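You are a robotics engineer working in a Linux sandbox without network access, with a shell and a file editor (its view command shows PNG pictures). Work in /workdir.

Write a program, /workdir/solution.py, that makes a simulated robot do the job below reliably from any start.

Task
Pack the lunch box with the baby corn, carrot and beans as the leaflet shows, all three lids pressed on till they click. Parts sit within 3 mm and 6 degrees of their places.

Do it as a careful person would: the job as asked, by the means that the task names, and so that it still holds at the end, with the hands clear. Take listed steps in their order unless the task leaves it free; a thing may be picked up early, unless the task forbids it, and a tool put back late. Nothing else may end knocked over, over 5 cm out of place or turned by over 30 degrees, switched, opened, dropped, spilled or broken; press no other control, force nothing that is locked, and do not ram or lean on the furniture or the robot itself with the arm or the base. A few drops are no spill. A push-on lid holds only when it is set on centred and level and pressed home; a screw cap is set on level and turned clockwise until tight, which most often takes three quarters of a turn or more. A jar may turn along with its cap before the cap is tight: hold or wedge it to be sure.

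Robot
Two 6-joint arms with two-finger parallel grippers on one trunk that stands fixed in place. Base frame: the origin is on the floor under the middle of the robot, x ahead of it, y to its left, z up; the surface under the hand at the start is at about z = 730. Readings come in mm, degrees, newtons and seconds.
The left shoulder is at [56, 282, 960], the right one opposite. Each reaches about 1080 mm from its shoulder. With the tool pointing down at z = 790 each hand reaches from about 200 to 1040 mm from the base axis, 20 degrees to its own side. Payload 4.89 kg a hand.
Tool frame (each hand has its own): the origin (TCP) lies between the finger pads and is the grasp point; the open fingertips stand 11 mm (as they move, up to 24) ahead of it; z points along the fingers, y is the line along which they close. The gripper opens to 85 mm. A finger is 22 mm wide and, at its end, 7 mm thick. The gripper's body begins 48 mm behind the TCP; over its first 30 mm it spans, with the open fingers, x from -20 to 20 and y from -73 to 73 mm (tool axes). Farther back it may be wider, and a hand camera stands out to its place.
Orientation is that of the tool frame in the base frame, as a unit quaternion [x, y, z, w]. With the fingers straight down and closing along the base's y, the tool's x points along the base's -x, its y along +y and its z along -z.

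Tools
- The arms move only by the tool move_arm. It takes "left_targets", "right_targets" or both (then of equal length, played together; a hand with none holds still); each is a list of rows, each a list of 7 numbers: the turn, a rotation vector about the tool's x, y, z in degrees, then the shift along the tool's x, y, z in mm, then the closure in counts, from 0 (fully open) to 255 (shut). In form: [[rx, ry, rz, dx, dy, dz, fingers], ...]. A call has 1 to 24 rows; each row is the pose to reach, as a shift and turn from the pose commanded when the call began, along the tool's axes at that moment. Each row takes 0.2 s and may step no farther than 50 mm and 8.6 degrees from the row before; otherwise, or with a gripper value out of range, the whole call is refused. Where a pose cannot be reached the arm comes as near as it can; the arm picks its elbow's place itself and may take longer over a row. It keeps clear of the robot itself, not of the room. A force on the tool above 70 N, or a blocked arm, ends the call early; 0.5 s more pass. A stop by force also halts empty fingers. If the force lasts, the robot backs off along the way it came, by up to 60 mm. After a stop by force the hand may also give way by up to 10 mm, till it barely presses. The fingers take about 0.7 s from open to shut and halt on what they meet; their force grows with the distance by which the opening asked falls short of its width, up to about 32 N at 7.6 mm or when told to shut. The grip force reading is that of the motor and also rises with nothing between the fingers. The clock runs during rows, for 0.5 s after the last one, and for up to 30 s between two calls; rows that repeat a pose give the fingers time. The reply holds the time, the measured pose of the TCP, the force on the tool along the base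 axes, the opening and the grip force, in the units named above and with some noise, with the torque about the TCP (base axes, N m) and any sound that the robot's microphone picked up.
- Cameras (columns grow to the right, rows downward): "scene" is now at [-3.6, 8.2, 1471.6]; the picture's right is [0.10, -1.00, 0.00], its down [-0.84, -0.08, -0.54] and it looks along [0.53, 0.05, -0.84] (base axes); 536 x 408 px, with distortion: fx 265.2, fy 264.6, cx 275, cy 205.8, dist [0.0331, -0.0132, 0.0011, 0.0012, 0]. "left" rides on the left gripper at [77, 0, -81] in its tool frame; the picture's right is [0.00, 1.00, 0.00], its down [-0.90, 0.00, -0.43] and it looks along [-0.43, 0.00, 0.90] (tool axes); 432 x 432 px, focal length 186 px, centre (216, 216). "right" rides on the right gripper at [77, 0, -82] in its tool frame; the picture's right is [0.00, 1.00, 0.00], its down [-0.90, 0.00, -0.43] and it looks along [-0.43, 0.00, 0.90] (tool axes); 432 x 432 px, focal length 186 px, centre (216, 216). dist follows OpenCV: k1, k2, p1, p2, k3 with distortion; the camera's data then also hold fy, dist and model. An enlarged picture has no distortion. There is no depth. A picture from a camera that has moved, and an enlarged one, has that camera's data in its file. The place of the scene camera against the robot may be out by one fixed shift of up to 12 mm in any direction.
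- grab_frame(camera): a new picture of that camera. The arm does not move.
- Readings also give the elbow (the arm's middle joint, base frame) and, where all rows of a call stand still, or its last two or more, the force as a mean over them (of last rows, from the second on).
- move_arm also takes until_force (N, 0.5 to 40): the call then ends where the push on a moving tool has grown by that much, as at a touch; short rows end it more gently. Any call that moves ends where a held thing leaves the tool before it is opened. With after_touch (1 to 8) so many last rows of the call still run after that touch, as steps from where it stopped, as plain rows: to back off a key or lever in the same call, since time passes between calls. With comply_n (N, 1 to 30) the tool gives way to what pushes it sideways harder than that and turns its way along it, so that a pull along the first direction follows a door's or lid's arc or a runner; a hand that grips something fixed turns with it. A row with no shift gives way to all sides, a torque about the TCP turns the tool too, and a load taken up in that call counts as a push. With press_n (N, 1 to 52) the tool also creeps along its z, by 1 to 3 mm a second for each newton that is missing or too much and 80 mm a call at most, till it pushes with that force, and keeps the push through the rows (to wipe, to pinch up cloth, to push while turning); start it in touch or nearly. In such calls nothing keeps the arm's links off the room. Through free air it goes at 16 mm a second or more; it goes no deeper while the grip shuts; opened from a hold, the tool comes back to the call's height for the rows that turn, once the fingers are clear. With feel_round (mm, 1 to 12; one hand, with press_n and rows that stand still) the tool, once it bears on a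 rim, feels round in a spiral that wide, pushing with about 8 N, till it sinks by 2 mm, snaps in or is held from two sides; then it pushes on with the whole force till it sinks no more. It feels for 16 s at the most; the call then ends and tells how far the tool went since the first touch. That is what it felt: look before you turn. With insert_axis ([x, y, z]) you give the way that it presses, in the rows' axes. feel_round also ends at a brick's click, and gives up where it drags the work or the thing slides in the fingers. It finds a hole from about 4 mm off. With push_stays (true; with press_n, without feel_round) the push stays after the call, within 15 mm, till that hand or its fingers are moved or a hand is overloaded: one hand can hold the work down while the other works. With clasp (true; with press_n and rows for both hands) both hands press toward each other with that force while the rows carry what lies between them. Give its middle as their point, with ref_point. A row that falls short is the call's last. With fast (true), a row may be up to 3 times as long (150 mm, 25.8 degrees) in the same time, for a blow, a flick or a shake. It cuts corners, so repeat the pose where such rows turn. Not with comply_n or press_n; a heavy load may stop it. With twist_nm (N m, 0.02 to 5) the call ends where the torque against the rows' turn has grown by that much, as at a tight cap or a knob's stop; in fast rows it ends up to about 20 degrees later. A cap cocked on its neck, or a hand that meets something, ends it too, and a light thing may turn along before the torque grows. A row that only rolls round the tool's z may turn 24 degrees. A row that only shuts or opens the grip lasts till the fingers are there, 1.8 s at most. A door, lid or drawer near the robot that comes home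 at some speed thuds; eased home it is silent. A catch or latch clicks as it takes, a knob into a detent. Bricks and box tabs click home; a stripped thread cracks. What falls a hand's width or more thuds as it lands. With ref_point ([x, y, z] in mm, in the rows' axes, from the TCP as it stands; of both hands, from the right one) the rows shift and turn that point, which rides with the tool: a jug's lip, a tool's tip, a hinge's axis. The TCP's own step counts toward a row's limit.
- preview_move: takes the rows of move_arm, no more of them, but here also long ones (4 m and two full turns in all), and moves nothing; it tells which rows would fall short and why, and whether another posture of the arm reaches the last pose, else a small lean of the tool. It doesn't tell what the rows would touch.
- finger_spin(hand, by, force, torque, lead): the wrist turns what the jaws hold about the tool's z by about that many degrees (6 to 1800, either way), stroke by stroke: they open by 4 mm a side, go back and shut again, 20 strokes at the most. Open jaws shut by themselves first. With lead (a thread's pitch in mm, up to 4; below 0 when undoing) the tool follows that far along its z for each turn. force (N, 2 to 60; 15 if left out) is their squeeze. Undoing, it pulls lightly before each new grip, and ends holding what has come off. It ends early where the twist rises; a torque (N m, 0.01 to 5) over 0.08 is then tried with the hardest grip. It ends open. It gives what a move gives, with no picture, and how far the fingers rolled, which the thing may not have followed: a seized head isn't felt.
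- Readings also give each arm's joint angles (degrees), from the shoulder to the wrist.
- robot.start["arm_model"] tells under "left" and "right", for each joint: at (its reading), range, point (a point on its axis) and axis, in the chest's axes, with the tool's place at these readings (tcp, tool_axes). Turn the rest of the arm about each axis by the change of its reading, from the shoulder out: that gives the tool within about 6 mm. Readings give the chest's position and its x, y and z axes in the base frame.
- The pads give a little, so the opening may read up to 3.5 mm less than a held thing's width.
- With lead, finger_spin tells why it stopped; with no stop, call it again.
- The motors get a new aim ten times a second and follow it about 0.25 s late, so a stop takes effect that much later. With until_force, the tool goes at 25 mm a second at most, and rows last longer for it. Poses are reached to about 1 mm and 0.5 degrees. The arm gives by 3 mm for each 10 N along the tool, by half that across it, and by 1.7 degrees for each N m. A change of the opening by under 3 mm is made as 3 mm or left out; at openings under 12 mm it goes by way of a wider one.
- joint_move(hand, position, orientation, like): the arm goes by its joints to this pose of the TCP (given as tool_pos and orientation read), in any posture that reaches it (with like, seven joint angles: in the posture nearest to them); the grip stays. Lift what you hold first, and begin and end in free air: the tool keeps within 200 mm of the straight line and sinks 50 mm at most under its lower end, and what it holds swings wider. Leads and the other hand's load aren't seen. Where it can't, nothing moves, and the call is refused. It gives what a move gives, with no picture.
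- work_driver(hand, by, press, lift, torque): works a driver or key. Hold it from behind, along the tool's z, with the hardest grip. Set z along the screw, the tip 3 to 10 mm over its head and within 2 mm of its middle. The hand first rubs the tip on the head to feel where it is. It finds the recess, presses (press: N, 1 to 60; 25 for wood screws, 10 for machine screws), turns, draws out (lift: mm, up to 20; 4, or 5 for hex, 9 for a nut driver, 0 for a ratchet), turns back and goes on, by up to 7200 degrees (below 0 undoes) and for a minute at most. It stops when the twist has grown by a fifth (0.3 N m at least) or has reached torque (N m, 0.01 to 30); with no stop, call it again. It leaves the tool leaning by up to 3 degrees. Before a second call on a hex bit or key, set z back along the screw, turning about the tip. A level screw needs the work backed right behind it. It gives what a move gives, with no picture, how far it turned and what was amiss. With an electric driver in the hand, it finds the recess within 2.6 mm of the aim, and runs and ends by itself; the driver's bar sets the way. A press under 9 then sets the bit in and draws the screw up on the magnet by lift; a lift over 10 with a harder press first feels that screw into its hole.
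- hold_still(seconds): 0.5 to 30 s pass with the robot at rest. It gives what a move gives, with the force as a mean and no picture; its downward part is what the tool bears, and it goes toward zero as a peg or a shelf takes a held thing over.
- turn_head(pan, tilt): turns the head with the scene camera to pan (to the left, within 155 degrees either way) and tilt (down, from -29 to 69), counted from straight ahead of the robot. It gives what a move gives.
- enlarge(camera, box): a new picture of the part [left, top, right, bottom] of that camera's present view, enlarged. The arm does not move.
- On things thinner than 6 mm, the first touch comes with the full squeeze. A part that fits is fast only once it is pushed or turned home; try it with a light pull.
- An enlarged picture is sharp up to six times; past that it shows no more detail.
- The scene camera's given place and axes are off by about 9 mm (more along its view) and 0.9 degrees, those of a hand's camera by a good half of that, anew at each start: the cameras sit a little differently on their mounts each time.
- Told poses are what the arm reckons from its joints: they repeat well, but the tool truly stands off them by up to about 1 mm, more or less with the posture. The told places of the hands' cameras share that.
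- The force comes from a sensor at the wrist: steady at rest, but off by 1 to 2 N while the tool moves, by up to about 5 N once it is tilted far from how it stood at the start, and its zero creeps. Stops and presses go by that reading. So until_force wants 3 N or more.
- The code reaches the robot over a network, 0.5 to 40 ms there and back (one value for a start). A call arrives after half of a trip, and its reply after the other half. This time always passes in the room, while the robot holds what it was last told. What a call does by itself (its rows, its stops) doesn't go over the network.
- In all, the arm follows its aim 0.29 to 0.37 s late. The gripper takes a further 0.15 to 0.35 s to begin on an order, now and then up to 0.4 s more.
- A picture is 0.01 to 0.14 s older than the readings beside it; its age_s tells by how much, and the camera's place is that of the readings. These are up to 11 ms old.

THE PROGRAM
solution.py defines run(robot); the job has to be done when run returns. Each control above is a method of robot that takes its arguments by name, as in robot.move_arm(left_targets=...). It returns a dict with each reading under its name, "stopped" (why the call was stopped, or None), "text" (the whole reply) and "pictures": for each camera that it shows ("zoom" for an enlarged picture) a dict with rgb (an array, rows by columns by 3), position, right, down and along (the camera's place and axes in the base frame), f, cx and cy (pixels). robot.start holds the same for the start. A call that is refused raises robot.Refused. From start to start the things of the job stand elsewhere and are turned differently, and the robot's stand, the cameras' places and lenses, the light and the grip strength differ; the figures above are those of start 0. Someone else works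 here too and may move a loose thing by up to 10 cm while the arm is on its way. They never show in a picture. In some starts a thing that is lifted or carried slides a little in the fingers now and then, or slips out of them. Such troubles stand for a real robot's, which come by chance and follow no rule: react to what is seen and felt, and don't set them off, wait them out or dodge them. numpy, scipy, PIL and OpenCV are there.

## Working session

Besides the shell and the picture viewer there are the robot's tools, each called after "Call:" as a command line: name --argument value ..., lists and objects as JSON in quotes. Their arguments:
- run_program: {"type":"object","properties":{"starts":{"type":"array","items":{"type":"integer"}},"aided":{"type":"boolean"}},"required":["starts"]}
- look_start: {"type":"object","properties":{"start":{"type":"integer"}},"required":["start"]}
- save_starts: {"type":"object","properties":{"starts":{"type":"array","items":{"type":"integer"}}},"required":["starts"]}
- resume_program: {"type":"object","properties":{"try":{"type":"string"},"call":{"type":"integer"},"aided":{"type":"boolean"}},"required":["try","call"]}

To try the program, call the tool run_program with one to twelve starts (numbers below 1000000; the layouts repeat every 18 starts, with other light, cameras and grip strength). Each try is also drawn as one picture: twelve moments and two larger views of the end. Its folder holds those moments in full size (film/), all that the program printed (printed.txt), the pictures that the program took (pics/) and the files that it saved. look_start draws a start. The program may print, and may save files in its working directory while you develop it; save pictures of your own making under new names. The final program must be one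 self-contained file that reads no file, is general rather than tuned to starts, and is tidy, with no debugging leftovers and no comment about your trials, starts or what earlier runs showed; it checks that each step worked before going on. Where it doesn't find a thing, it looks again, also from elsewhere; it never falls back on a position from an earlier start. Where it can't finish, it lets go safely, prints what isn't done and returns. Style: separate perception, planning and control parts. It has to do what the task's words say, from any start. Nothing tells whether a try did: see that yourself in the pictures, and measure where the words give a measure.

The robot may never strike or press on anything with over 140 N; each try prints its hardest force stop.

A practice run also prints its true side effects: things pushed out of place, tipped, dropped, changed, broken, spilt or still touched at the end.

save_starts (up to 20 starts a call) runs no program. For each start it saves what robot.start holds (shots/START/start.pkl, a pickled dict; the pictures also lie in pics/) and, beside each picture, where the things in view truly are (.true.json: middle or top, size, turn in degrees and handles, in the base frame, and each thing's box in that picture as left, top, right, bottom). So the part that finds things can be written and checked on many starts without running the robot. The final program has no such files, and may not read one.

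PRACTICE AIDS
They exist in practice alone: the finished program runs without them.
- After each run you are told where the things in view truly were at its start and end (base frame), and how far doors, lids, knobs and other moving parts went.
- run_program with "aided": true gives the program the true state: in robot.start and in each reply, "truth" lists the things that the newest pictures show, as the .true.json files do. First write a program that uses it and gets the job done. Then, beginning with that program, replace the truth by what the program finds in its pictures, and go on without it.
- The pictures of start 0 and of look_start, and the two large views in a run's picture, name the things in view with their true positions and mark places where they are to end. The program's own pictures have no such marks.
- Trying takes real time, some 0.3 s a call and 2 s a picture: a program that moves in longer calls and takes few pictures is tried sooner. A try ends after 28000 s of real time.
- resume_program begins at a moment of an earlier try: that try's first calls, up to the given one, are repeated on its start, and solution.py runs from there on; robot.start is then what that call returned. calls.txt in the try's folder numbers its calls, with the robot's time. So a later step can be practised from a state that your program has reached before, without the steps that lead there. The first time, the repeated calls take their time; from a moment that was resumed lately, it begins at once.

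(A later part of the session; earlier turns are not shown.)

```bash
cd /workdir && cat src/40_task* | head -330
```

```text
# -------------------------------------------------------------------------------------- task

LOOKOUTS = [(30, 250, 1070), (200, 140, 1040), (-20, 330, 1040), (0, 60, 1040), (200, 330, 1040)]
MOST_SETBACKS = 7
MOST_SLIDE = 6.0        # a part may have slid down in the fingers by this much unseen


class Scout:
    """Takes the cameras to where they see things, and keeps the layout up to date."""

    def __init__(self, robot, arms):
        self.robot, self.arms = robot, arms
        self.layout = Layout()
        self.searches = 0

    def sight_box(self):
        """The box's rough pose as the head sees it, turning if it has to."""
        for pan in (None, 0, 25, -25):
            if pan is not None:
                self.arms.park()
                self.robot.turn_head(pan=pan, tilt=52)
            picture = self.robot.grab_frame(camera="scene")["pictures"]["scene"]
            view = View(picture, camera_pose(picture), frame(), rough_balance(picture))
            for box in detect_broad([view], BOX, frame(600, 0, BOX.resting_z), 450):
                return at_height(box, BOX.resting_z)
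        raise Setback("the lunch box is not to be seen")

    def calibrate_camera(self, arm):
        """Finds the colour cast and the true mount of a hand's camera by looking at the box."""
        stations = [(-35, 85, 990, 0), (-35, -85, 990, 0), (0, -77, 880, 90),
                    (-40, 0, 870, 0), (0, 77, 880, -90), (35, 0, 990, -170)]
        for _ in range(3):
            box, views = self.layout.box, []
            for x, y, z, yaw in stations:
                camera = frame(box[0, 3] + x, box[1, 3] + y * arm.sign, z, yaw * arm.sign)
                arm.travel(camera @ frame(-CAMERA_SPOT[0]), width=FULL_OPENING)
                if not views:
                    wide = arm.view()
                    box = at_height(next(iter(detect_broad([wide], BOX, box, 150)), box), BOX.resting_z)
                    arm.gains = arm.gains * white_balance([wide], box)
                views.append(arm.view(surroundings(BOX, box)))
            mount, box, quality = calibrate(views, arm.told_mount, box)
            if quality > GOOD_FIT:
                arm.mount, self.layout.box = mount, face_box(views, box)
                return
            self.arms.park()
            self.layout.box = self.sight_box()
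        raise Setback(f"the {arm.side} camera could not be calibrated")

    def overlook(self, arm):
        """Two views, from high above, of this arm's half of the table; each search stands elsewhere."""
        x, y, z = LOOKOUTS[self.searches % len(LOOKOUTS)]
        station = frame(self.layout.box[0, 3] + x, self.layout.box[1, 3] + y * arm.sign, z)
        self.arms.use(arm).travel(station, width=FULL_OPENING)
        views = [arm.view(apply(at_height(station, BOARD_Z) @ frame(0, side * 110), slab(440, 340, 0, 0)))
                 for side in (1, -1)]
        for view in views:
            view.hide(surroundings(BOX, self.layout.box, 0))
        return views

    def sightings(self, arm, views, kind):
        """Things like this kind in these views, each with how well an enlarged picture fits it."""
        found, spread = [], (20, 20, 0, *kind.spread[1:])
        for view in views:
            around = frame(self.layout.box[0, 3] + 40, view.camera[1, 3], kind.resting_z)
            for rough in detect(view, kind, around, 330, 6):
                if all(apart(rough, pose) > 15 for pose, _ in found):
                    pose, quality = recognise(kind, rough, [view], spread)
                    if quality > GOOD_FIT:
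                        closer = arm.view(surroundings(kind, pose))
                        found.append(identify(kind, levelled(pose), [closer], spread))
        return found

    def note(self, kind, sightings):
        """Keeps the best of these and the earlier sightings as the loose things of this kind."""
        layout = self.layout
        racks = [pose for pose, blocks in layout.holders if blocks is not kind.holder]
        things = layout.lying(kind) + [
            Thing(kind, pose, quality - 0.3 * any(apart(pose, rack) < 25 for rack in racks))
            for pose, quality in sightings if layout.beyond_board(pose[:3, 3]) < 150]
        layout.loose = [thing for thing in layout.loose if thing.kind is not kind]
        for thing in sorted(things, key=lambda thing: -thing.quality):
            others = layout.lying(kind)
            if (thing.quality > FAIR_FIT and len(others) < layout.wanted(kind)
                    and all(apart(thing.pose, other.pose) > 15 for other in others)):
                layout.loose.append(thing)
        if kind.holder and not self.searches:
            layout.holders += [(at_height(levelled(thing.pose), kind.resting_z), kind.holder)
                               for thing in layout.lying(kind)]

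    def survey(self):
        """Calibrates both cameras, and finds the board and all that is laid out."""
        layout, views = self.layout, []
        layout.box = self.sight_box()
        sightings = {place.kind: [] for place in LEAFLET}
        for arm in (self.arms.right, self.arms.left):
            self.calibrate_camera(self.arms.use(arm))
            views += self.overlook(arm)
            for kind, found in sightings.items():
                found += self.sightings(arm, views[-2:], kind)
        boards = detect_broad(views, BOARD, at_height(layout.box, (TABLE_Z + BOARD_Z) / 2), 200)
        if not boards:
            raise Setback("the board is not to be seen")
        layout.board = boards[0]
        for kind, found in sightings.items():
            self.note(kind, found)

    def search(self, kind):
        self.searches += 1
        arms = self.arms.active, self.arms.idle
        self.note(kind, [found for arm in arms for found in self.sightings(arm, self.overlook(arm), kind)])

    def choose(self, kind):
        """The loose thing of this kind to take next; looks from elsewhere till one is plain to see."""
        for _ in LOOKOUTS:
            if not any(thing.quality > SURE_FIT for thing in self.layout.lying(kind)):
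                self.search(kind)
        if not self.layout.lying(kind):
            raise Setback(f"no {kind.name} is to be seen")
        thing = min(self.layout.lying(kind), key=lambda thing: (thing.tries, -thing.quality))
        thing.tries += 1
        return thing

    def arm_for(self, thing):
        """The arm on that side, or near the middle the one at work; else the one that can reach."""
        side = thing.pose[1, 3] - self.layout.box[1, 3] / 2 + 60 * self.arms.active.sign
        arm = self.arms.use(self.arms.left if side > 0 else self.arms.right)
        hand = self.above(arm, thing)
        if arm.can_reach(hand, at_height(hand, thing.pose[2, 3] + 15)):
            return arm
        return self.arms.use(self.arms.idle, far=True)

    def above(self, arm, thing):
        """The pose from which a hand looks down on a thing that it is about to take."""
        centre = at_height(levelled(thing.pose), max(CRUISE_Z, thing.pose[2, 3] + 85))
        hands = [centre @ frame(yaw=yaw) for yaw in range(0, 360, 20 if thing.kind.round else 180)]
        return min(hands, key=lambda hand: arm.strain(hand)
                   + max(self.layout.beyond_board(apply(hand, CAMERA_SPOT)), 0) / 100)

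    def sight(self, arm, thing):
        """Looks for a loose thing at and round its place; gives the view that shows it, if any."""
        def unclaimed(pose):
            return all(apart(pose, other.pose) > np.clip(apart(pose, thing.pose), 4, 15)
                       for other in self.layout.things(but=thing) if other.kind is kind)

        kind = thing.kind
        roughs = sorted(detect(arm.view(), kind, thing.pose, 130, 4), key=lambda rough: apart(rough, thing.pose))
        for rough in filter(unclaimed, roughs + [levelled(thing.pose)]):
            view = arm.view(surroundings(kind, rough))
            pose, quality = identify(kind, rough, [view])
            if quality > GOOD_FIT and unclaimed(pose):
                thing.pose = pose
                return view
        return None

    def inspect(self, thing):
        """Measures a loose thing from two places; gives the arm that is over it then."""
        kind, layout, arm = thing.kind, self.layout, self.arm_for(thing)
        earlier = None
        for x, y, z in [(30, 70, 45), (0, 0, 0), (40, -50, 45), (80, 20, 10), (0, 50, 20)]:
            hand = self.above(arm, thing)
            hand = hand @ frame(x, np.copysign(1, (inverse(hand) @ layout.board)[1, 3]) * y, z)
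            if not arm.can_reach(hand):
                continue
            arm.travel(hand, width=FULL_OPENING)
            if earlier:
                views = [earlier, arm.view(surroundings(kind, thing.pose))]
                pose, quality = max(fit(kind, thing.pose, views), recognise(kind, levelled(thing.pose), views),
                                    key=lambda f: f[1])
                if quality > GOOD_FIT:
                    thing.pose, thing.quality = rested(kind, pose), quality
                    return arm
            earlier = self.sight(arm, thing) or earlier
        layout.loose.remove(thing)
        raise Setback(f"the {kind.name} is not where it was")

    def check_hold(self, arm):
        """Measures how the held thing sits, by the simplest slide that fits; tells whether it sits well."""
        held, kind = arm.held, arm.held.kind
        view = arm.view(surroundings(kind, arm.pose @ held.pose))
        fits = [fit(kind, view.carrier @ held.pose, [view], (along, 0.5, down, 0.5 * (not kind.round), pitch, 0))
                for along, down, pitch in [(0.4, 0, 0), (3, 0, 0) if kind.food else (0, 5, 0), (8, 5, 12)]]
        poses, qualities = zip(*fits)
        credit = (1, 0.95, 0.42) if kind.food else (1, 0.83, 0.72)
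        held.pose = inverse(view.carrier) @ poses[np.multiply(qualities, credit).argmax()]
        held.quality = max(qualities)
        return held.quality > FAIR_FIT and well_held(held)

    def measure(self, kind, pose):
        """Where a level thing stands that is expected at this pose, or None if it is not there."""
        arm = self.arms.active
        view = arm.view(surroundings(kind, pose))
        if arm.held:
            view.hide(surroundings(arm.held.kind, view.carrier @ arm.held.pose, 2))
        pose, quality = fit(kind, pose, [view], (10, 10, 0, 0 if kind.round else 5, 0, 0))
        return pose if quality > FAIR_FIT else None

    def find_box(self):
        """Looks for the box from high up, with a hand that is free."""
        layout, worker = self.layout, self.arms.active
        arm = self.arms.use(self.arms.idle if worker.held else worker)
        try:
            for side in (0, 1, -1):
                arm.travel(frame(layout.box[0, 3] + 50, layout.box[1, 3] + 70 * side, 1020), width=FULL_OPENING)
                for box in detect_broad([arm.view()], layout.shell, layout.box, 130):
                    box = at_height(box, BOX.resting_z)
                    layout.box = box if box[:3, 0] @ layout.box[:3, 0] > 0 else box @ HALF_TURN
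                    return
        finally:
            self.arms.use(worker)

    def check_base(self, place):
        """Measures where the box stands now, or the part in it that takes this one."""
        layout = self.layout
        base = layout.part_at(place.base) if place.base else Thing(layout.shell, layout.box)
        pose = self.measure(base.kind, base.pose)
        if pose is None:
            self.find_box()
            raise Setback(f"the {base.kind.name} is not where it was")
        if place.base is POT_PLACE:
            layout.pack(place.base, pose)
        else:
            layout.box = pose @ inverse(base.pose) @ layout.box

    def look_down_on(self, kind, target):
        """Takes the camera to one place above a target after another."""
        arm = self.arms.active
        above = arm.handiest(at_height(target, max(CRUISE_Z, target[2, 3] + 0.7 * kind.size[0])))
        for shift in [(50, 0, 0), (70, 20, 10), (40, -20, 10)]:
            arm.travel(above @ frame(*shift), width=FULL_OPENING)
            yield arm

    def check_part(self, place):
        """Makes sure that a part that was guided in sits at its place."""
        layout, kind = self.layout, place.kind
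        for _ in self.look_down_on(kind, layout.target(place)):
            if not place.base:
                self.check_base(place)
            pose = self.measure(kind, layout.target(place))
            if pose is not None:
                layout.pack(place, pose)
                if misfit(layout.error(place)) < 1 + place.clicks:
                    return
        layout.unpack(place)
        raise Setback(f"the {kind.name} is not at its place")

    def check_row(self, kind):
        """Measures how the pieces of a row lie, and makes sure that all are there."""
        layout = self.layout
        places, views = layout.filled(kind), []
        for arm in self.look_down_on(kind, layout.middle(kind)):
            self.check_base(places[0])
            middle = layout.middle(kind)
            views.append(arm.view(surroundings(kind, middle, 2 * kind.girth)))
            poses = find_row(views, kind, middle)[:len(places)]
            if len(poses) == len(places):
                break
        layout.packed = allot(kind, poses, layout).packed
        layout.loose += [Thing(kind, middle) for _ in places[len(poses):]]
        if len(poses) < len(places):
            raise Setback(f"a {kind.name} does not lie in its row")


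class Packer:
    """Works through the leaflet."""

    def __init__(self, robot):
        self.arms = Arms(robot)
        self.scout = Scout(robot, self.arms)
        self.layout = self.scout.layout
        self.checked = set()
        self.reviewed = False

    def left_to_do(self):
        self.checked &= set(self.layout.packed)
        return [place for place in LEAFLET if place not in self.checked]

    def goal(self, arm, place, hold):
        """The best pose of the hand that has a thing, held like this, at its place, and its cost."""
        hands = [self.layout.target(place) @ frame(yaw=yaw) @ inverse(hold)
                 for yaw in np.arange(0, 360, place.kind.period)]
        costs = [arm.strain(hand) + apart(hand @ frame(*CAMERA_SPOT), self.layout.box) / 100 for hand in hands]
        return hands[np.argmin(costs)], min(costs)

    def choose_grasp(self, arm, thing, place):
        def cost(grasp):
            goal, effort = self.goal(arm, place, hold_of(thing, grasp.hand))
            swing = abs(arm.wrist_turn(goal) - arm.wrist_turn(grasp.hand))
            return grasp.cost + arm.strain(grasp.hand) + min(effort, 20) + swing / 400

        for grasp in sorted(plan_grasps(thing, self.layout), key=cost)[:60]:
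            if cost(grasp) < np.inf and arm.can_reach(raised(grasp.hand, 70), grasp.hand):
                return grasp
        raise Setback(f"the fingers cannot get at the {thing.kind.name}")

    def fetch(self, place):
        """Takes hold of a part for this place, unless it lies in its row already."""
        thing = self.scout.choose(place.kind)
        arm = self.scout.inspect(thing)
        if not place.entry and self.layout.in_its_row(thing):
            self.layout.loose.remove(thing)
            self.layout.pack(place, thing.pose)
            return
        grasp = self.choose_grasp(arm, thing, place)
        arm.travel(raised(grasp.hand, 28), width=grasp.opening)
        if arm.probe(28, step=4, force=5) > 2:
            raise Setback(f"the fingers met something on the way to the {thing.kind.name}")
        arm.grip(grasp.girth - (4.5 if thing.kind.food else 12))
        if abs(arm.width - grasp.girth) > (3.7 if thing.kind.food else 1.5 + 0.15 * min(grasp.girth, 20)):
            arm.grip(grasp.opening)
            raise Setback(f"the fingers missed the {thing.kind.name}")
        self.layout.loose.remove(thing)
        arm.take(Thing(thing.kind, hold_of(thing, arm.pose)))

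    def lay_aside(self, arm):
        """Lays the held thing on a free part of the board."""
        held = arm.held
        for spot in islice(free_spots(Thing(held.kind, arm.aim @ held.pose, held.quality), self.layout), 20):
            hand = levelled(spot @ inverse(levelled(held.pose)))
            lowest = surroundings(held.kind, hand @ held.pose, 0)[:, 2].min()
            hand = raised(hand, BOARD_Z - min(lowest, hand[2, 3] - fingertip(arm.width) - 2))
            if arm.strain(hand) < np.inf and arm.can_reach(at_height(hand, CRUISE_Z), hand):
                arm.travel(raised(hand, 25))
                arm.probe(25.5, step=2.5)
                self.layout.loose.append(Thing(held.kind, spot))
                arm.let_go(10)
                return
        raise Setback(f"there is no room to lay the {held.kind.name} down")
```

```bash
cd /workdir && cat src/40_task* | tail -n +331
```

```text
    def seat(self, arm, place, goal):
        """Guides the held part down into its place, rubbing it about if it stops short."""
        hover = raised(goal, place.entry + MOST_SLIDE + 1)
        arm.move(hover)
        arm.settle(hover)
        for radius in (0, 0, 1.0, 1.6, 2.2):
            if radius:
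                arm.rub(radius)
            arm.probe(arm.aim[2, 3] - goal[2, 3] + 1)
            if arm.pose[2, 3] - goal[2, 3] < 2.6 + MOST_SLIDE * (radius > 0):
                return
        raise Setback(f"the {place.kind.name} does not go in")

    def lower(self, arm, place, goal):
        """Takes the held piece as far down toward its place in a row as the fingers can go."""
        girth = arm.width
        release = plan_release(goal, girth, place, self.layout)
        hover = raised(release, 48 if place.kind.food else 12)
        arm.move(at_height(release, max(arm.aim[2, 3], hover[2, 3])), hover)
        arm.settle(hover)
        if arm.probe(arm.aim[2, 3] - release[2, 3], step=3) > 3:
            raise Setback(f"something is in the way of the {place.kind.name}")
        if arm.width < girth - 0.45:
            raise Setback(f"the {place.kind.name} has slid in the fingers")

    def put(self, arm, place):
        if well_held(arm.held):
            vantage = levelled(self.goal(arm, place, arm.held.pose)[0]) @ frame(*place.vantage)
            arm.travel(at_height(vantage, max(vantage[2, 3], CRUISE_Z)))
        if not (well_held(arm.held) and self.scout.check_hold(arm)):
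            self.lay_aside(arm)
            raise Setback(f"the {place.kind.name} has to be taken afresh")
        self.scout.check_base(place)
        goal = self.goal(arm, place, arm.held.pose)[0]
        if place.entry:
            arm.move(at_height(goal, arm.aim[2, 3]))
            self.seat(arm, place, goal)
        else:
            self.lower(arm, place, goal)
        self.layout.pack(place, self.layout.target(place))
        arm.let_go()

    def tidy(self, kind):
        """Nudges the pieces of a row till they lie at their places."""
        for nudges in range(12):
            self.scout.check_row(kind)
            stroke = plan_nudge(kind, self.layout, fussy=nudges < 4 and kind.food and self.layout.wanted(kind))
            if not stroke:
                return
            self.arms.active.sweep(stroke)
        self.scout.check_row(kind)

    def press_home(self, place):
        """Presses a lid, in its middle and then toward its ends, till it clicks."""
        arm, kind = self.arms.active, place.kind
        _, _, height, length, width = kind.blocks[0]
        opening = 0.42 * width
        for along in (0, 0) if kind.round else (0, 0.3, -0.3):
            if arm.clicks:
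                return
            top = self.layout.part_at(place).pose @ frame(along * length, 0, height)
            arm.travel(arm.handiest(raised(top, fingertip(opening) + 18)), width=opening)
            if arm.probe(20, step=2) > 6.5:
                break
            arm.press()
        if not arm.clicks:
            self.layout.unpack(place)
            raise Setback(f"the {kind.name} did not click")

    def check(self, place):
        if place.entry:
            self.scout.check_part(place)
        else:
            self.tidy(place.kind)

    def review(self):
        """Goes over all that is in the box once more before it is shut."""
        for place in list(self.layout.packed):
            if place is not POT_PLACE and (place.entry or place is self.layout.filled(place.kind)[0]):
                self.check(place)
        self.reviewed = True

    def fill(self, place):
        if place not in self.layout.packed and not self.arms.active.held:
            if place is LID_PLACE and not self.reviewed:
                self.review()
            self.fetch(place)
        if self.arms.active.held:
            self.arms.active.clicks = 0
            self.put(self.arms.active, place)
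        self.check(place)
        if place.clicks:
            self.press_home(place)
        self.checked.add(place)

    def recover(self, keep_hold):
        """Lifts the hand clear after a setback, and notes it if the load is gone."""
        arm = self.arms.active
        arm.play([arm.aim] * 3)
        if arm.held and arm.width < arm.held_width - 2:
            kind, pose = arm.held.kind, levelled(arm.pose @ arm.held.pose)
            self.layout.loose.append(Thing(kind, at_height(pose, BOARD_Z + kind.size[2] / 2)))
            arm.held = None
        arm.move(at_height(arm.aim, max(arm.aim[2, 3], CRUISE_Z)))
        if arm.held and not keep_hold:
            self.lay_aside(arm)

    def pack(self):
        self.scout.survey()
        setbacks, upset = Counter(), False
        while self.left_to_do():
            place = self.left_to_do()[0]
            try:
                if upset:
                    self.recover(keep_hold=setbacks[place] % 2)
                upset = False
                self.fill(place)
            except Setback as setback:
                setbacks[place] += 1
                upset = True
                if setbacks[place] > MOST_SETBACKS:
                    raise
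                print(f"Trying again: {setback}")

    def withdraw(self):
        """Lays down what is still held and takes the hand out of the way."""
        for step in (lambda: self.recover(keep_hold=False), self.arms.park):
            try:
                step()
            except (Setback, self.scout.robot.Refused) as trouble:
                print(f"While withdrawing: {trouble}")

    def report(self):
        undone = [place.kind.name for place in self.left_to_do()]
        undone += [f"{place.kind.name} (lies off its place)" for place in self.checked
                   if not place.clicks and misfit(self.layout.error(place)) > 1]
        print("Not done: " + ", ".join(undone) if undone else "The lunch box is packed and all three lids clicked.")


def run(robot):
    packer = Packer(robot)
    try:
        packer.pack()
    except (Setback, robot.Refused) as trouble:
        print(f"Giving up: {trouble}")
    packer.withdraw()
    packer.report()
```

```bash
cd /workdir && for s in 100 102 103 105 106 108; do echo "== $s"; cat runs/035_start$s/printed.txt | head -40; done; cat sec.sh; cat dev/why.py; cat dev/logtail.py
```

```text
== 100
236 something is in the way of the baby corn
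245 the baby corn has to be taken afresh
268 the baby corn has to be taken afresh
292 the baby corn has to be taken afresh
314 something is in the way of the baby corn
323 the baby corn has to be taken afresh
349 something is in the way of the baby corn
358 Giving up: the baby corn has to be taken afresh
361 Not done: baby corn, carrot, carrot, carrot, bean, bean, bean, sauce pot, sauce pot lid, b
== 102
116 row 10 (left): the held thing left the tool
155 the divider is not where it was
266 the divider is not where it was
375 the divider is not where it was
483 the divider is not where it was
587 the divider is not where it was
697 the divider is not where it was
801 Giving up: the divider is not where it was
804 Not done: divider, baby corn, baby corn, baby corn, carrot, carrot, carrot, bean, bean, be
== 103
350 row 4 (left): the held thing left the tool
358 the bean has to be taken afresh
380 row 3 (left): the held thing left the tool
388 the bean has to be taken afresh
409 the fingers missed the bean
514 the bean has to be taken afresh
552 the fingers missed the bean
566 row 1 (left): the held thing left the tool
576 the fingers cannot get at the bean
586 the fingers cannot get at the bean
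596 the fingers cannot get at the bean
606 the fingers cannot get at the bean
616 the fingers cannot get at the bean
626 Giving up: the fingers cannot get at the bean
629 Not done: bean, sauce pot, sauce pot lid, box lid, chopstick, chopstick, chopstick cover
== 105
188 something is in the way of the baby corn
196 something is in the way of the baby corn
263 something is in the way of the baby corn
271 something is in the way of the baby corn
372 something is in the way of the carrot
383 something is in the way of the carrot
579 the fingers met something on the way to the sauce pot lid
743 the chopstick cover does not go in
760 the chopstick cover does not go in
798 the chopstick cover does not go in
813 the chopstick cover does not go in
848 the chopstick cover does not go in
864 the chopstick cover does not go in
898 the chopstick cover does not go in
913 Giving up: the chopstick cover does not go in
921 Not done: chopstick cover
== 106
252 something is in the way of the carrot
261 something is in the way of the carrot
348 something is in the way of the carrot
357 something is in the way of the carrot
458 something is in the way of the bean
707 Not done: baby corn (lies off its place)
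== 108
99 the divider does not go in
121 the divider does not go in
158 the divider is not where it was
173 row 9 (left): the held thing left the tool
194 the box is not where it was
264 the divider is not where it was
364 the divider is not where it was
453 the fingers missed the divider
508 the divider is not where it was
598 the fingers missed the divider
652 the divider is not where it was
750 the divider is not where it was
847 Giving up: the divider is not where it was
850 Not done: divider, baby corn, baby corn, baby corn, carrot, carrot, carrot, bean, bean, be
#!/bin/bash
# sec.sh run from to : log lines for calls from..to, compact
awk -v a=$2 -v b=$3 '{n=substr($1,2)+0; if(n>=a&&n<=b)print}' /workdir/runs/$1/log.txt | sed -E 's/ [0-9]+s\]/]/; s/stopped in row ([0-9]+) \([a-z]+ hand\): the force on the tool changed.*/TOUCH\1/; s/-0\.0\b/0/g; s/\.0\b//g; s/, /,/g; s/  +/ /g; s/(fetch|put|finish)\///; s/\/move//' | cut -c1-${4:-170}
"""why.py run [regex]: the telling log lines before each setback"""
import re,sys
def tidy(l):
    l=re.sub(r' \d+s\]',']',l); l=re.sub(r'stopped in row (\d+) \(\w+ hand\): the force on the tool changed.*',r'TOUCH\1',l); l=re.sub(r' T \[[^]]*\]','',l)
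    l=re.sub(r'-0\.0\b','0',l); l=re.sub(r'\.0\b','',l); l=re.sub(r'(fetch|put|check|tidy)/|Trying again: |; the comm.*','',l); return re.sub(' +',' ',l.replace(', ',','))[:160]
if __name__=='__main__':
  pat=[a for a in sys.argv[1:] if '_start' not in a]; n=int(pat[1]) if len(pat)>1 else 1
  for d in [a for a in sys.argv[1:] if '_start' in a]:
    print('##',d); buf=[]; seen={}
    for l in open(f'/workdir/runs/{d}/log.txt'):
        l=l.rstrip()
        if '=====' in l: buf=[]
        elif 'PRINT' in l:
            k=l.split('PRINT')[1]; seen[k]=seen.get(k,0)+1
            if (not pat or re.search(pat[0],l)) and seen[k]<=n and 'Trying' in l: print('\n'.join(map(tidy,buf[-7:]+[l])))
        elif re.search(r'GRASP|fit #|sight |/grip|/probe',l) and 'lay_aside' not in l: buf.append(l)


# ===== development logging =====
import sys as _sys, pickle as _pickle, traceback as _tb, time as _time
_L=open('log.txt','w'); _VIEWS=[]; _FITS=[]; _S={'call':0,'clock':0,'truth':None,'pic':None}
_N={'baby corn':'baby corn cob','carrot':'carrot baton','bean':'trimmed bean','chopstick':'short chopstick','box lid':'lunch box lid','box':'lunch box'}
def _r(a,n=1): return np.round(np.asarray(a,float),n).tolist()
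def _log(*a): _L.write(f"[{_S['call']} {_S['clock']:.0f}s] "+' '.join(map(str,a))+'\n'); _L.flush()
def _who(d=2):
    f=_sys._getframe(d); o=[]
    while f and f.f_code.co_name not in('run','fill','pack'):
        if not f.f_code.co_name.startswith(('<','_')) and f.f_code.co_name!='play': o.append(f.f_code.co_name)
        f=f.f_back
    return '/'.join(o[::-1])
_print=print
def print(*a): _log('PRINT',*a); _print(_S['call'],*[re.sub(r'Trying again: |stopped in | hand|; the comm.*','',str(x))[:90] for x in a])
class _Proxy:
    def __init__(s,r): s._r=r; s.start=r.start; s.Refused=r.Refused
    def __getattr__(s,n):
        def _f(**k):
            _S['call']+=1; r=getattr(s._r,n)(**k); _S['clock']=r.get('clock',_S['clock'])
            if r.get('pictures'): _S['truth']=r.get('truth'); _S['pic']=list(r['pictures'].values())[0]
            if n=='move_arm':
                h='left' if 'left_targets' in k else 'right'; ex=[x[:150] for x in r['text'].split('\n') if x.startswith('heard') or 'reach' in x]
                T=frame(*r[h+'_tool_pos']); T[:3,:3]=Rotation.from_quat(r[h+'_orientation']).as_matrix()
                _log('  ',h[0],_who(),len(k[h+'_targets']),_r(coords(T@UPRIGHT)),'F',r[h+'_ft_force'],'T',r[h+'_torque'],'w',r[h+'_gripper_width'],r[h+'_gripper_force'],(r['stopped'] or '')[:75],*ex)
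            elif n=='preview_move' and 'every row is in' not in r['text']: _log('   preview',r['text'][:150].replace('\n',' '))
            return r
        return _f
_view=Arm.view
def _v(s,points=None):
    v=_view(s,points); v.id=len(_VIEWS); v.truth=_S['truth']; p=dict(_S['pic']); p['rgb']=cv2.imencode('.png',p['rgb'],[cv2.IMWRITE_PNG_COMPRESSION,1])[1]
    _VIEWS.append(dict(pic=p,carrier=v.carrier,mount=s.mount,told=s.told_mount,gains=s.gains,width=s.width,truth=v.truth,who=_who(),call=_S['call'],side=s.side,held=s.held and (s.held.kind.name,s.held.pose))); return v
Arm.view=_v
def _wrap(name):
    f=globals()[name]
    def _g(kind,guess,views,*a,**k):
        p,q=f(kind,guess,views,*a,**k); w=_who()
        if 'recognise' in w or 'identify' in w or ('find_row' in w and len(a)>1) or not hasattr(views[0],'id'): return p,q
        T=[t for t in views[-1].truth or [] if t['name']==_N.get(kind.name,kind.name)]; t=min(T,key=lambda t:np.linalg.norm(p[:3,3]-t['centre'])) if T else None
        _FITS.append(dict(f=name,kind=kind.name,guess=guess,views=[v.id for v in views],hidden=[np.packbits(v.hidden) for v in views],args=a,kw=k,pose=p,q=q,who=w,truth=t,call=_S['call']))
        if ('sightings' not in w or q>.55) and 'find_row' not in w: _log(name,f'#{len(_FITS)-1}',w,kind.name,_r(coords(p)),'d',_r(coords(inverse(guess)@p)),'q',round(float(q),2),*(['ERR',_r(p[:3,3]-t['centre']),t['yaw'],t['tilt']] if t else []))
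        return p,q
    globals()[name]=_g
_wrap('fit'); _wrap('recognise'); _wrap('identify')
_cal=calibrate
def calibrate(views,mount,box):
    m,b,q=_cal(views,mount,box); _log('CAL',_r(coords(inverse(mount)@m),2),_r(coords(b),2),round(q,2)); return m,b,q
_settle=Arm.settle
def _st(s,goal,*a):
    c=_S['call']; m=coords(inverse(goal)@s.pose); _settle(s,goal,*a); _log('SETTLE',_S['call']-c,_r(m,2),_r(coords(inverse(goal)@s.pose),2))
Arm.settle=_st
_note=Scout.note
def _nt(s,kind,found):
    _note(s,kind,found); _log('NOTE',kind.name,[_r(coords(t.pose)[:4],0) for t in s.layout.loose if t.kind is kind],'of',[(_r(p[:2,3],0),round(float(q),2)) for p,q in sorted(found,key=lambda f:-f[1])])
Scout.note=_nt
_cg=Packer.choose_grasp
def _c(s,arm,thing,place):
    g=_cg(s,arm,thing,place); _log('GRASP',thing.kind.name,_r(coords(thing.pose)),'hold',_r(coords(hold_of(thing,g.hand))),g.opening,round(g.cost,1)); return g
Packer.choose_grasp=_c
_fill=Packer.fill
def _fl(s,place):
    _log('=====',place.kind.name,_r(coords(place.pose)[:4])); r=_fill(s,place)
    _log('PLACED',place.kind.name,place in s.layout.packed and _r(coords(s.layout.error(place))))
Packer.fill=_fl
_pn=plan_nudge
def plan_nudge(kind,layout,fussy):
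    k=_pn(kind,layout,fussy); T=[t for t in _S['truth'] or [] if t['name']==_N.get(kind.name) and apart(frame(*t['centre']),layout.middle(kind))<40]
    _log('ROW',kind.name,f'v{len(_VIEWS)-1}',[_r(coords(layout.error(p))[[0,1,3]]) for p in layout.filled(kind)],'true',[(_r(apply(inverse(layout.middle(kind)),t['centre'])),t['yaw'],t['tilt']) for t in T],*([('ROLL' if k.bears else 'PUSH'),k.opening,_r(coords(k.start)),_r(coords(k.end))] if k else [])); return k
_pr=plan_release
def plan_release(hand,*a):
    p=_pr(hand,*a); _log('RELEASE',_r([*(p[:3,3]-hand[:3,3]),coords(p)[4]])); return p
_run=run
def run(robot):
    try: _run(_Proxy(robot))
    except Exception: _log(_tb.format_exc()); _print(_tb.format_exc()[-400:])
    finally: _pickle.dump(dict(views=_VIEWS,fits=_FITS),open('log.pkl','wb')); _log('END cpu',_time.process_time())
```

```bash
cd /workdir && cat dev/lg.py; ls runs/035_start100; ls dev
```

```text
from util import *
src(globals(),'00','05','10','20','30','40')
np.set_printoptions(precision=2,suppress=True,linewidth=200)
KINDS={k.name:k for k in list(globals().values()) if isinstance(k,Kind)}
class Run:
    def __init__(s,d):
        s.d=d; L=load(d); s.V=L['views']; s.F=L['fits']
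    def view(s,i,hidden=None):
        e=s.V[i]; p=dict(e['pic']); p['rgb']=cv2.imdecode(p['rgb'],1); v=View(p,e['carrier'],e['mount'],e['gains']); v.e=e
        if hidden is None:
            for f in finger_shapes(e['width']): v.hide(apply(e['carrier'],f))
        else: v.hidden=np.unpackbits(hidden).reshape(v.hidden.shape)
        return v
    def views(s,n): f=s.F[n]; return [s.view(i,h) for i,h in zip(f['views'],f['hidden'])]
    def show(s,n,pose=None):
        f=s.F[n]; return [overlay(globals(),v,KINDS[f['kind']],f['pose'] if pose is None else pose,f"{s.d[-7:]} #{n} {f['who'][-14:]} q{f['q']:.2f}") for v in s.views(n)]
if __name__=='__main__':
    ims=[]
    for a in sys.argv[1:]:
        if '_' in a: R=Run(a)
        elif a[0]=='v': ims.append(R.view(int(a[1:])).image)
        else: ims+=R.show(int(a))
    grid(ims,min(len(ims),4 if len(ims)>6 else 3),scale=1 if len(ims)<7 else .85)
calls.txt
film
film.png
log.pkl
log.txt
pics
printed.txt
solution.py
col.py
collect.py
cover.py
drops.py
e1.py
e10.py
e2.py
e3.py
e4.py
e5.py
e6.py
e7.py
e8.py
e9.py
ed.py
exp_drag.py
exp_drop.py
exp_lid.py
exp_reach.py
exp_rel.py
exp_rel2.py
exp_rel3.py
exp_stress.py
fine.py
holds.py
land.py
lg.py
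logtail.py
miss.py
mock.py
p1.py
p10.py
p11.py
p12.py
p2.py
p3.py
p4.py
p5.py
p6.py
p7.py
p8.py
p9.py
q1.py
q2.py
reg.py
rel.py
rows.py
rows2.py
sv.py
util.py
why.py
```

```bash
cd /workdir && ./sec.sh 035_start100 215 300 200
```

```text
[215] ROW baby corn v80 [[-0.1,-0.3,-1.8],[0.1,0.6,1.5]] true []
[215] PLACED baby corn [0.1,0.6,0,1.5,0,0]
[215] ===== baby corn [0,70.9,-10.8,0]
[218] l inspect/travel 14 [476,472.3,890.4,84.5,0,0.2] F [0.3,-0.1,-0.3] T [0.02,0.04,0] w 84.8 0.1 
[220] identify #164 inspect/sight baby corn [405.5,448.5,755.7,-92.5,-7.6,0] d [-3.5,-2.3,6.5,-177.5,-7.6,0] q 0.99
[222] l inspect/travel 5 [405.4,448.3,845.8,87.4,0.1,0.1] F [0.1,-0.2,0] T [0.05,0.02,0] w 84.8 0.1 
[223] fit #165 inspect baby corn [403.1,449.1,748.6,-95.5,2.2,0.4] d [-1.4,-2.4,-7,-3,9.7,0] q 0.97
[223] recognise #166 inspect baby corn [403.1,449.1,748.6,-95.5,2.2,0] d [-0.5,-2.4,-7.1,-3,2.2,0] q 0.97
[224] GRASP baby corn [403.1,449.1,749.2,-95.5,0,0] hold [-30,0,-21.6,-180,0,0] 26.4 -6.5
[225] l travel 6 [405.4,479.3,799.2,84.7,-0.2,0.1] F [-0.2,-0.3,-0.1] T [0.04,-0.04,0] w 26.4 0.1 
[226] l probe 7 [405.8,478.9,770.6,84.7,-0.2,0.2] F [0.3,-0.1,0.5] T [0.03,0.03,0.01] w 26.4 0 
[227] l grip 1 [405.8,478.9,770.6,84.7,-0.2,0.2] F [0.3,0.1,0.2] T [0.02,0.04,0] w 14.8 25.4 
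[228] l travel 24 [430,268.2,844.9,-85.2,-0.3,0] F [0.3,0.4,-0.5] T [-0.05,0.06,0] w 14.8 24.5 
[229] l travel 13 [443.4,150.7,844.9,180,-0.1,0.2] F [0.3,0,-0.7] T [0.01,0.04,0] w 14.8 24.2 
[230] fit #167 check_hold baby corn [472.5,150.7,823.6,0.2,-0.2,0] d [-0.9,-0.1,0,0.1,0,0] q 0.28
[230] fit #168 check_hold baby corn [471.6,150.8,823.6,0.1,-0.2,0] d [-1.8,0,0,0,0,0] q 0.43
[230] fit #169 check_hold baby corn [471.9,150.8,823.5,0.1,1.5,0] d [-1.6,0.1,-0.1,0.1,1.8,0] q 0.45
[231] fit #170 check_base/measure box [473.2,80.5,764,0,0,0] d [-0.1,0.3,0,0,0,0] q 1
[231] RELEASE [11.4,0,13.5,-17.2]
[232] l lower 6 [456.3,151,836.7,-180,-17,-0.1] F [0.6,-0.3,0.6] T [0.08,0.07,-0.02] w 14.8 24.2 
[233] l lower/settle 3 [456.3,152.1,836.4,-180,-17,-0.1] F [-0.1,-0.2,-0.2] T [0.05,0,-0.02] w 14.8 24.9 
[234] l lower/settle 3 [456.1,151.4,836.7,-180,-17,-0.1] F [0.6,-0.7,0.3] T [0.14,0.08,-0.04] w 14.8 24.5 
[235] l lower/settle 3 [456.5,151.3,835.9,-180,-17,-0.1] F [0.3,-0.6,0] T [0.11,0.06,-0.03] w 14.8 24.6 
[235] SETTLE 3 [0.29,0.4,0.54,0.02,0.13,-0.11] [-0.14,0.1,-0.17,0.02,0.13,-0.11]
[236] l lower/probe 17 [456.7,151.6,792.6,-180,-17.1,-0.1] F [0.5,-0.2,0] T [0.05,0.08,-0.02] w 14.8 24.6 TOUCH17
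[236] PRINT Trying again: something is in the way of the baby corn
[237] l recover 3 [456.7,151.6,793,-180,-17,-0.1] F [0.8,0,0] T [0.04,0.13,-0.02] w 14.8 24.5 
[238] l recover 4 [457,151.6,846.1,-180,-17.1,-0.1] F [0.3,-0.4,-0.4] T [0.12,0.08,-0.05] w 14.8 24.1 
[238] ===== baby corn [0,70.9,-10.8,0]
[239] l travel 5 [444.6,151,845.2,-180,-0.1,-0.2] F [0,0,-0.5] T [0.04,0,0.01] w 14.8 24.7 
[240] fit #171 check_hold baby corn [472.8,151.1,823.9,0.1,-0.2,0.4] d [0,-0.1,0,0,0,0] q 0.37
[240] fit #172 check_hold baby corn [472.8,151.1,823.9,0.1,-0.2,0.4] d [0,-0.1,0,0,0,0] q 0.36
[240] fit #173 check_hold baby corn [473.1,151.2,821.6,0.1,5.4,0.4] d [0.3,0,-2.3,-0.1,5.7,0] q 0.4
[242] l lay_aside/travel 24 [468.9,243.9,845.5,15.1,-0.2,-0.3] F [0.1,0.1,-0.3] T [-0.01,-0.02,0] w 14.8 25.1 
[243] l lay_aside/travel 19 [483.4,300.9,795.5,134.8,0.2,-0.1] F [0,0.4,0.3] T [-0.04,0,0] w 14.8 24.9 
[244] l lay_aside/probe 11 [483.6,300.7,771.1,134.8,0.2,-0.1] F [-0.3,-0.2,0.7] T [0.05,-0.05,0.01] w 14.8 24.7 TOUCH11
[245] l lay_aside/let_go/grip 1 [483.6,300.7,771,134.8,0.2,-0.1] F [-0.2,-0.5,-0.3] T [0.08,-0.03,0.02] w 24.8 0.1 
[245] PRINT Trying again: the baby corn has to be taken afresh
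[246] l recover 3 [483.7,300.7,771.1,134.8,0.2,-0.1] F [-0.2,-0.5,-0.1] T [0.09,-0.03,0.02] w 24.8 0 
[247] l recover 4 [483.6,300.7,845.1,134.8,0.2,-0.1] F [0.3,0.3,-0.8] T [-0.03,0.05,-0.02] w 24.8 0 
[247] ===== baby corn [0,70.9,-10.8,0]
[250] l inspect/travel 24 [475.2,209.7,890,-45,0.1,0.1] F [0,0.1,-0.3] T [0,0.03,0.01] w 85.2 0 
[252] identify #174 inspect/sight baby corn [502.7,279.9,753.3,-43.7,5.9,0] d [-3.4,1.8,4.1,-178.7,5.9,0] q 1
[254] l inspect/travel 5 [502.2,279.6,844.8,-43.5,0,-0.1] F [0,-0.2,0.5] T [0.03,-0.02,0.02] w 85.2 0 
[255] fit #175 inspect baby corn [503.5,281,749.6,-45.2,1,-0.2] d [0.2,1.3,-3.8,-1.5,-4.9,0] q 0.99
[255] recognise #176 inspect baby corn [503.5,281,749.6,-45.2,1,0] d [-0.2,1.3,-3.8,-1.5,1,0] q 0.99
[256] GRASP baby corn [503.5,281,749.2,-45.2,0,0] hold [-30,0,-21.6,-180,0,0] 26.4 -6.5
[257] l travel 24 [482.3,302.3,845.2,134.8,0.1,0.1] F [0.7,-0.4,-0.2] T [0.08,0.08,0.01] w 26.4 0.1 
[258] l travel 4 [482.6,302.3,798.4,134.7,0,0.1] F [-0.1,-0.2,-0.2] T [0.03,-0.01,0.03] w 26.4 0 
[259] l probe 7 [482.5,302.3,771,134.7,0,0.1] F [-0.1,-0.3,-0.4] T [0.06,-0.02,0.01] w 26.4 0 
[260] l grip 1 [482.5,302.3,771,134.7,0,0.1] F [0.2,-0.5,-0.2] T [0.08,0.02,0] w 14.8 23.9 
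[261] l travel 24 [461.7,221.1,844.8,-35.1,0.2,-0.1] F [0.9,0.1,-0.5] T [0,0.13,0] w 14.8 24.1 
[262] l travel 19 [443.6,151.8,845.2,-179.8,0,0] F [0,-0.1,0] T [0.03,0.01,0] w 14.8 24.1 
[263] fit #177 check_hold baby corn [473.6,151.7,823.5,0,-0.1,0.2] d [0.1,-0.3,0,-0.2,0,0] q 0.27
[263] fit #178 check_hold baby corn [473.8,151.9,823.5,0.2,-0.1,0.2] d [0.3,-0.1,0,-0.1,0,0] q 0.29
[263] fit #179 check_hold baby corn [474,151.8,823,0,1.9,0.2] d [0.5,-0.2,-0.5,-0.2,2,0] q 0.35
[265] l lay_aside/travel 24 [467.4,244.5,845.1,15.3,0,0] F [-0.3,0,-0.4] T [0.01,-0.05,0] w 14.8 24.6 
[266] l lay_aside/travel 19 [482,301.7,796.2,135,0,0.1] F [0,-0.5,-0.3] T [0.08,0,0.01] w 14.8 24.4 
[267] l lay_aside/probe 11 [481.6,301.8,770.8,135,0,0.1] F [1,0.2,0.3] T [0.01,0.07,0.01] w 14.8 23.9 
[268] l lay_aside/let_go/grip 1 [481.6,301.8,770.8,135,0,0.1] F [0.8,0.1,0.1] T [0,0.11,0.01] w 24.8 0.1 
[268] PRINT Trying again: the baby corn has to be taken afresh
[269] l recover 3 [481.6,301.8,770.8,135,0,0.1] F [0.4,-0.1,0.1] T [0.03,0.05,0.01] w 24.8 0.1 
[270] l recover 4 [481.2,301.6,844.8,135,0,0.1] F [0.5,-0.1,-0.4] T [0.03,0.07,-0.01] w 24.8 0.2 
[270] ===== baby corn [0,70.9,-10.8,0]
[273] l inspect/travel 24 [475.6,209.6,889.7,-45,0,-0.1] F [0.3,-0.1,0.3] T [0.03,0.05,-0.01] w 85.2 0.1 
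[274] l inspect/travel 1 [475.5,209.7,889.7,-44.8,0,0] F [0.6,-0.1,0.2] T [0.02,0.09,-0.01] w 85.2 0.1 
[276] identify #180 inspect/sight baby corn [501.6,279.3,753.7,-43.5,6.5,0] d [-4.1,1.9,4.5,-178.5,6.5,0] q 1
[278] l inspect/travel 5 [501.4,279.3,844.6,-43.8,-0.1,0] F [0.4,-0.2,0.1] T [0.05,0.05,0.01] w 85.2 0 
[279] fit #181 inspect baby corn [502.5,280.5,749.4,-45.2,1.1,-0.2] d [0.3,1.5,-4.3,-1.7,-5.4,0] q 0.99
[279] recognise #182 inspect baby corn [502.5,280.5,749.4,-45.2,1.1,0] d [-0.2,1.5,-4.3,-1.7,1.1,0] q 0.99
[280] GRASP baby corn [502.5,280.5,749.2,-45.2,0,0] hold [-30,0,-21.6,-180,0,0] 26.4 -6.5
[281] l travel 24 [481.8,302.4,845.4,134.8,0,0] F [0.5,-0.1,0.1] T [0.03,0.07,0.01] w 26 0.1 
[282] l travel 4 [481.2,302.2,799.3,134.8,0,0] F [0.5,0,0.3] T [0.01,0.07,0] w 26 0.1 
[283] l probe 7 [481.2,302.3,771.1,134.8,0,0] F [0.5,-0.4,-0.2] T [0.06,0.07,0.01] w 26 0 
[284] l grip 1 [481.2,302.3,771.1,134.8,0,0] F [0.2,-0.3,-0.3] T [0.06,0.03,0.02] w 14.8 24.9 
[285] l travel 24 [460.3,220.9,845,-34.7,-0.2,0.3] F [0.4,0.1,-0.3] T [0.01,0.08,0] w 14.8 24.2 
[286] l travel 19 [443.5,151.2,844.8,-179.7,-0.1,0] F [0.4,0,-0.5] T [0.03,0.07,0] w 14.8 24.4 
[287] fit #183 check_hold baby corn [474.2,151.2,823,0.2,-0.1,0.2] d [0.2,-0.2,0,-0.2,0,0] q 0.38
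[287] fit #184 check_hold baby corn [474.3,151.2,823,0.2,-0.1,0.2] d [0.3,-0.2,0,-0.2,0,0] q 0.38
[287] fit #185 check_hold baby corn [474.5,151.2,823.3,0.1,0.1,0.2] d [0.4,-0.3,0.4,-0.3,0.3,0] q 0.4
[289] l lay_aside/travel 24 [466.1,240.8,845.1,6.9,0.1,0.4] F [0.3,-0.9,0.2] T [0.13,0.03,0.01] w 14.8 24.5 
[290] l lay_aside/travel 20 [481,302.4,796.3,135.2,0,-0.1] F [-0.1,-0.3,-0.2] T [0.04,0,0] w 14.8 25 
[291] l lay_aside/probe 11 [481.2,302.6,772.3,135.2,0.2,-0.1] F [0.6,-0.3,-0.3] T [0.06,0.07,0.02] w 14.8 24.4 TOUCH11
[292] l lay_aside/let_go/grip 1 [481.2,302.6,772.3,135.2,0.2,-0.1] F [0.4,-0.1,-0.1] T [0.04,0.06,0.02] w 24.8 0.1 
[292] PRINT Trying again: the baby corn has to be taken afresh
[293] l recover 3 [481.2,302.6,772.3,135.2,0.2,-0.1] F [0.5,-0.2,-0.1] T [0.05,0.06,0.01] w 24.8 0 
[294] l recover 4 [481.5,302.7,845.2,135.2,0.2,-0.1] F [0.4,0.1,-0.7] T [0,0.03,-0.01] w 24.8 0.1 
[294] ===== baby corn [0,70.9,-10.8,0]
[297] l inspect/travel 24 [475.1,210,889.7,-45,0.3,0] F [0.3,0.1,0] T [0,0.06,0] w 85.2 0.1 
[299] identify #186 inspect/sight baby corn [500.7,281.3,753.5,-43.3,6.5,0] d [-3.1,2.2,4.3,-178.3,6.5,0] q 1
```

```bash
cd /workdir/dev && python lg.py 035_start100 167 169 177 183 && grep -n "check_hold" ../runs/035_start100/log.txt | head -12 | cut -c1-170
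```

```text
95:[79 93s] fit #122 put/check_hold divider [508.4, 120.7, 835.6, 0.1, -0.1, -0.1] d [0.0, 0.1, 0.0, -0.0, -0.0, 0.0] q 0.82
96:[79 93s] fit #123 put/check_hold divider [508.4, 120.7, 836.1, 0.1, -0.1, -0.1] d [0.0, 0.1, 0.5, -0.0, -0.0, -0.0] q 0.82
97:[79 93s] fit #124 put/check_hold divider [508.8, 120.7, 835.7, 0.1, 0.0, -0.1] d [0.4, 0.1, 0.1, -0.0, 0.1, -0.0] q 0.82
125:[107 132s] fit #131 put/check_hold divider [508.6, 71.0, 836.4, -179.9, 0.0, 0.0] d [-0.0, -0.0, 0.0, -0.0, -0.0, -0.0] q 0.86
126:[107 132s] fit #132 put/check_hold divider [508.5, 71.0, 836.5, -179.9, 0.0, 0.0] d [0.0, -0.0, 0.1, -0.0, 0.0, 0.0] q 0.84
127:[107 132s] fit #133 put/check_hold divider [508.7, 71.0, 836.4, -179.9, 0.1, 0.0] d [-0.1, -0.0, -0.0, -0.0, 0.1, -0.0] q 0.86
155:[135 174s] fit #140 put/check_hold baby corn [472.5, 167.3, 823.4, -0.1, -0.2, 0.0] d [-1.3, 0.0, 0.0, -0.0, 0.0, -0.0] q 0.93
156:[135 174s] fit #141 put/check_hold baby corn [472.0, 167.3, 823.4, -0.1, -0.2, 0.0] d [-1.7, 0.0, 0.0, -0.0, 0.0, -0.0] q 0.99
157:[135 174s] fit #142 put/check_hold baby corn [472.1, 167.3, 823.6, -0.1, 1.5, 0.0] d [-1.7, 0.0, 0.2, -0.0, 1.7, -0.0] q 1.0
196:[172 221s] fit #151 put/check_hold baby corn [473.5, 135.1, 822.6, 0.4, -0.1, -0.2] d [-0.4, -0.1, 0.0, 0.4, -0.0, -0.0] q 1.0
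197:[172 221s] fit #152 put/check_hold baby corn [473.4, 135.1, 822.6, 0.4, -0.1, -0.2] d [-0.5, -0.1, 0.0, 0.4, 0.0, 0.0] q 1.0
198:[172 221s] fit #153 put/check_hold baby corn [473.5, 135.1, 823.1, 0.4, 1.8, -0.2] d [-0.4, -0.1, 0.5, 0.4, 1.8, 0.0] q 1.0
```

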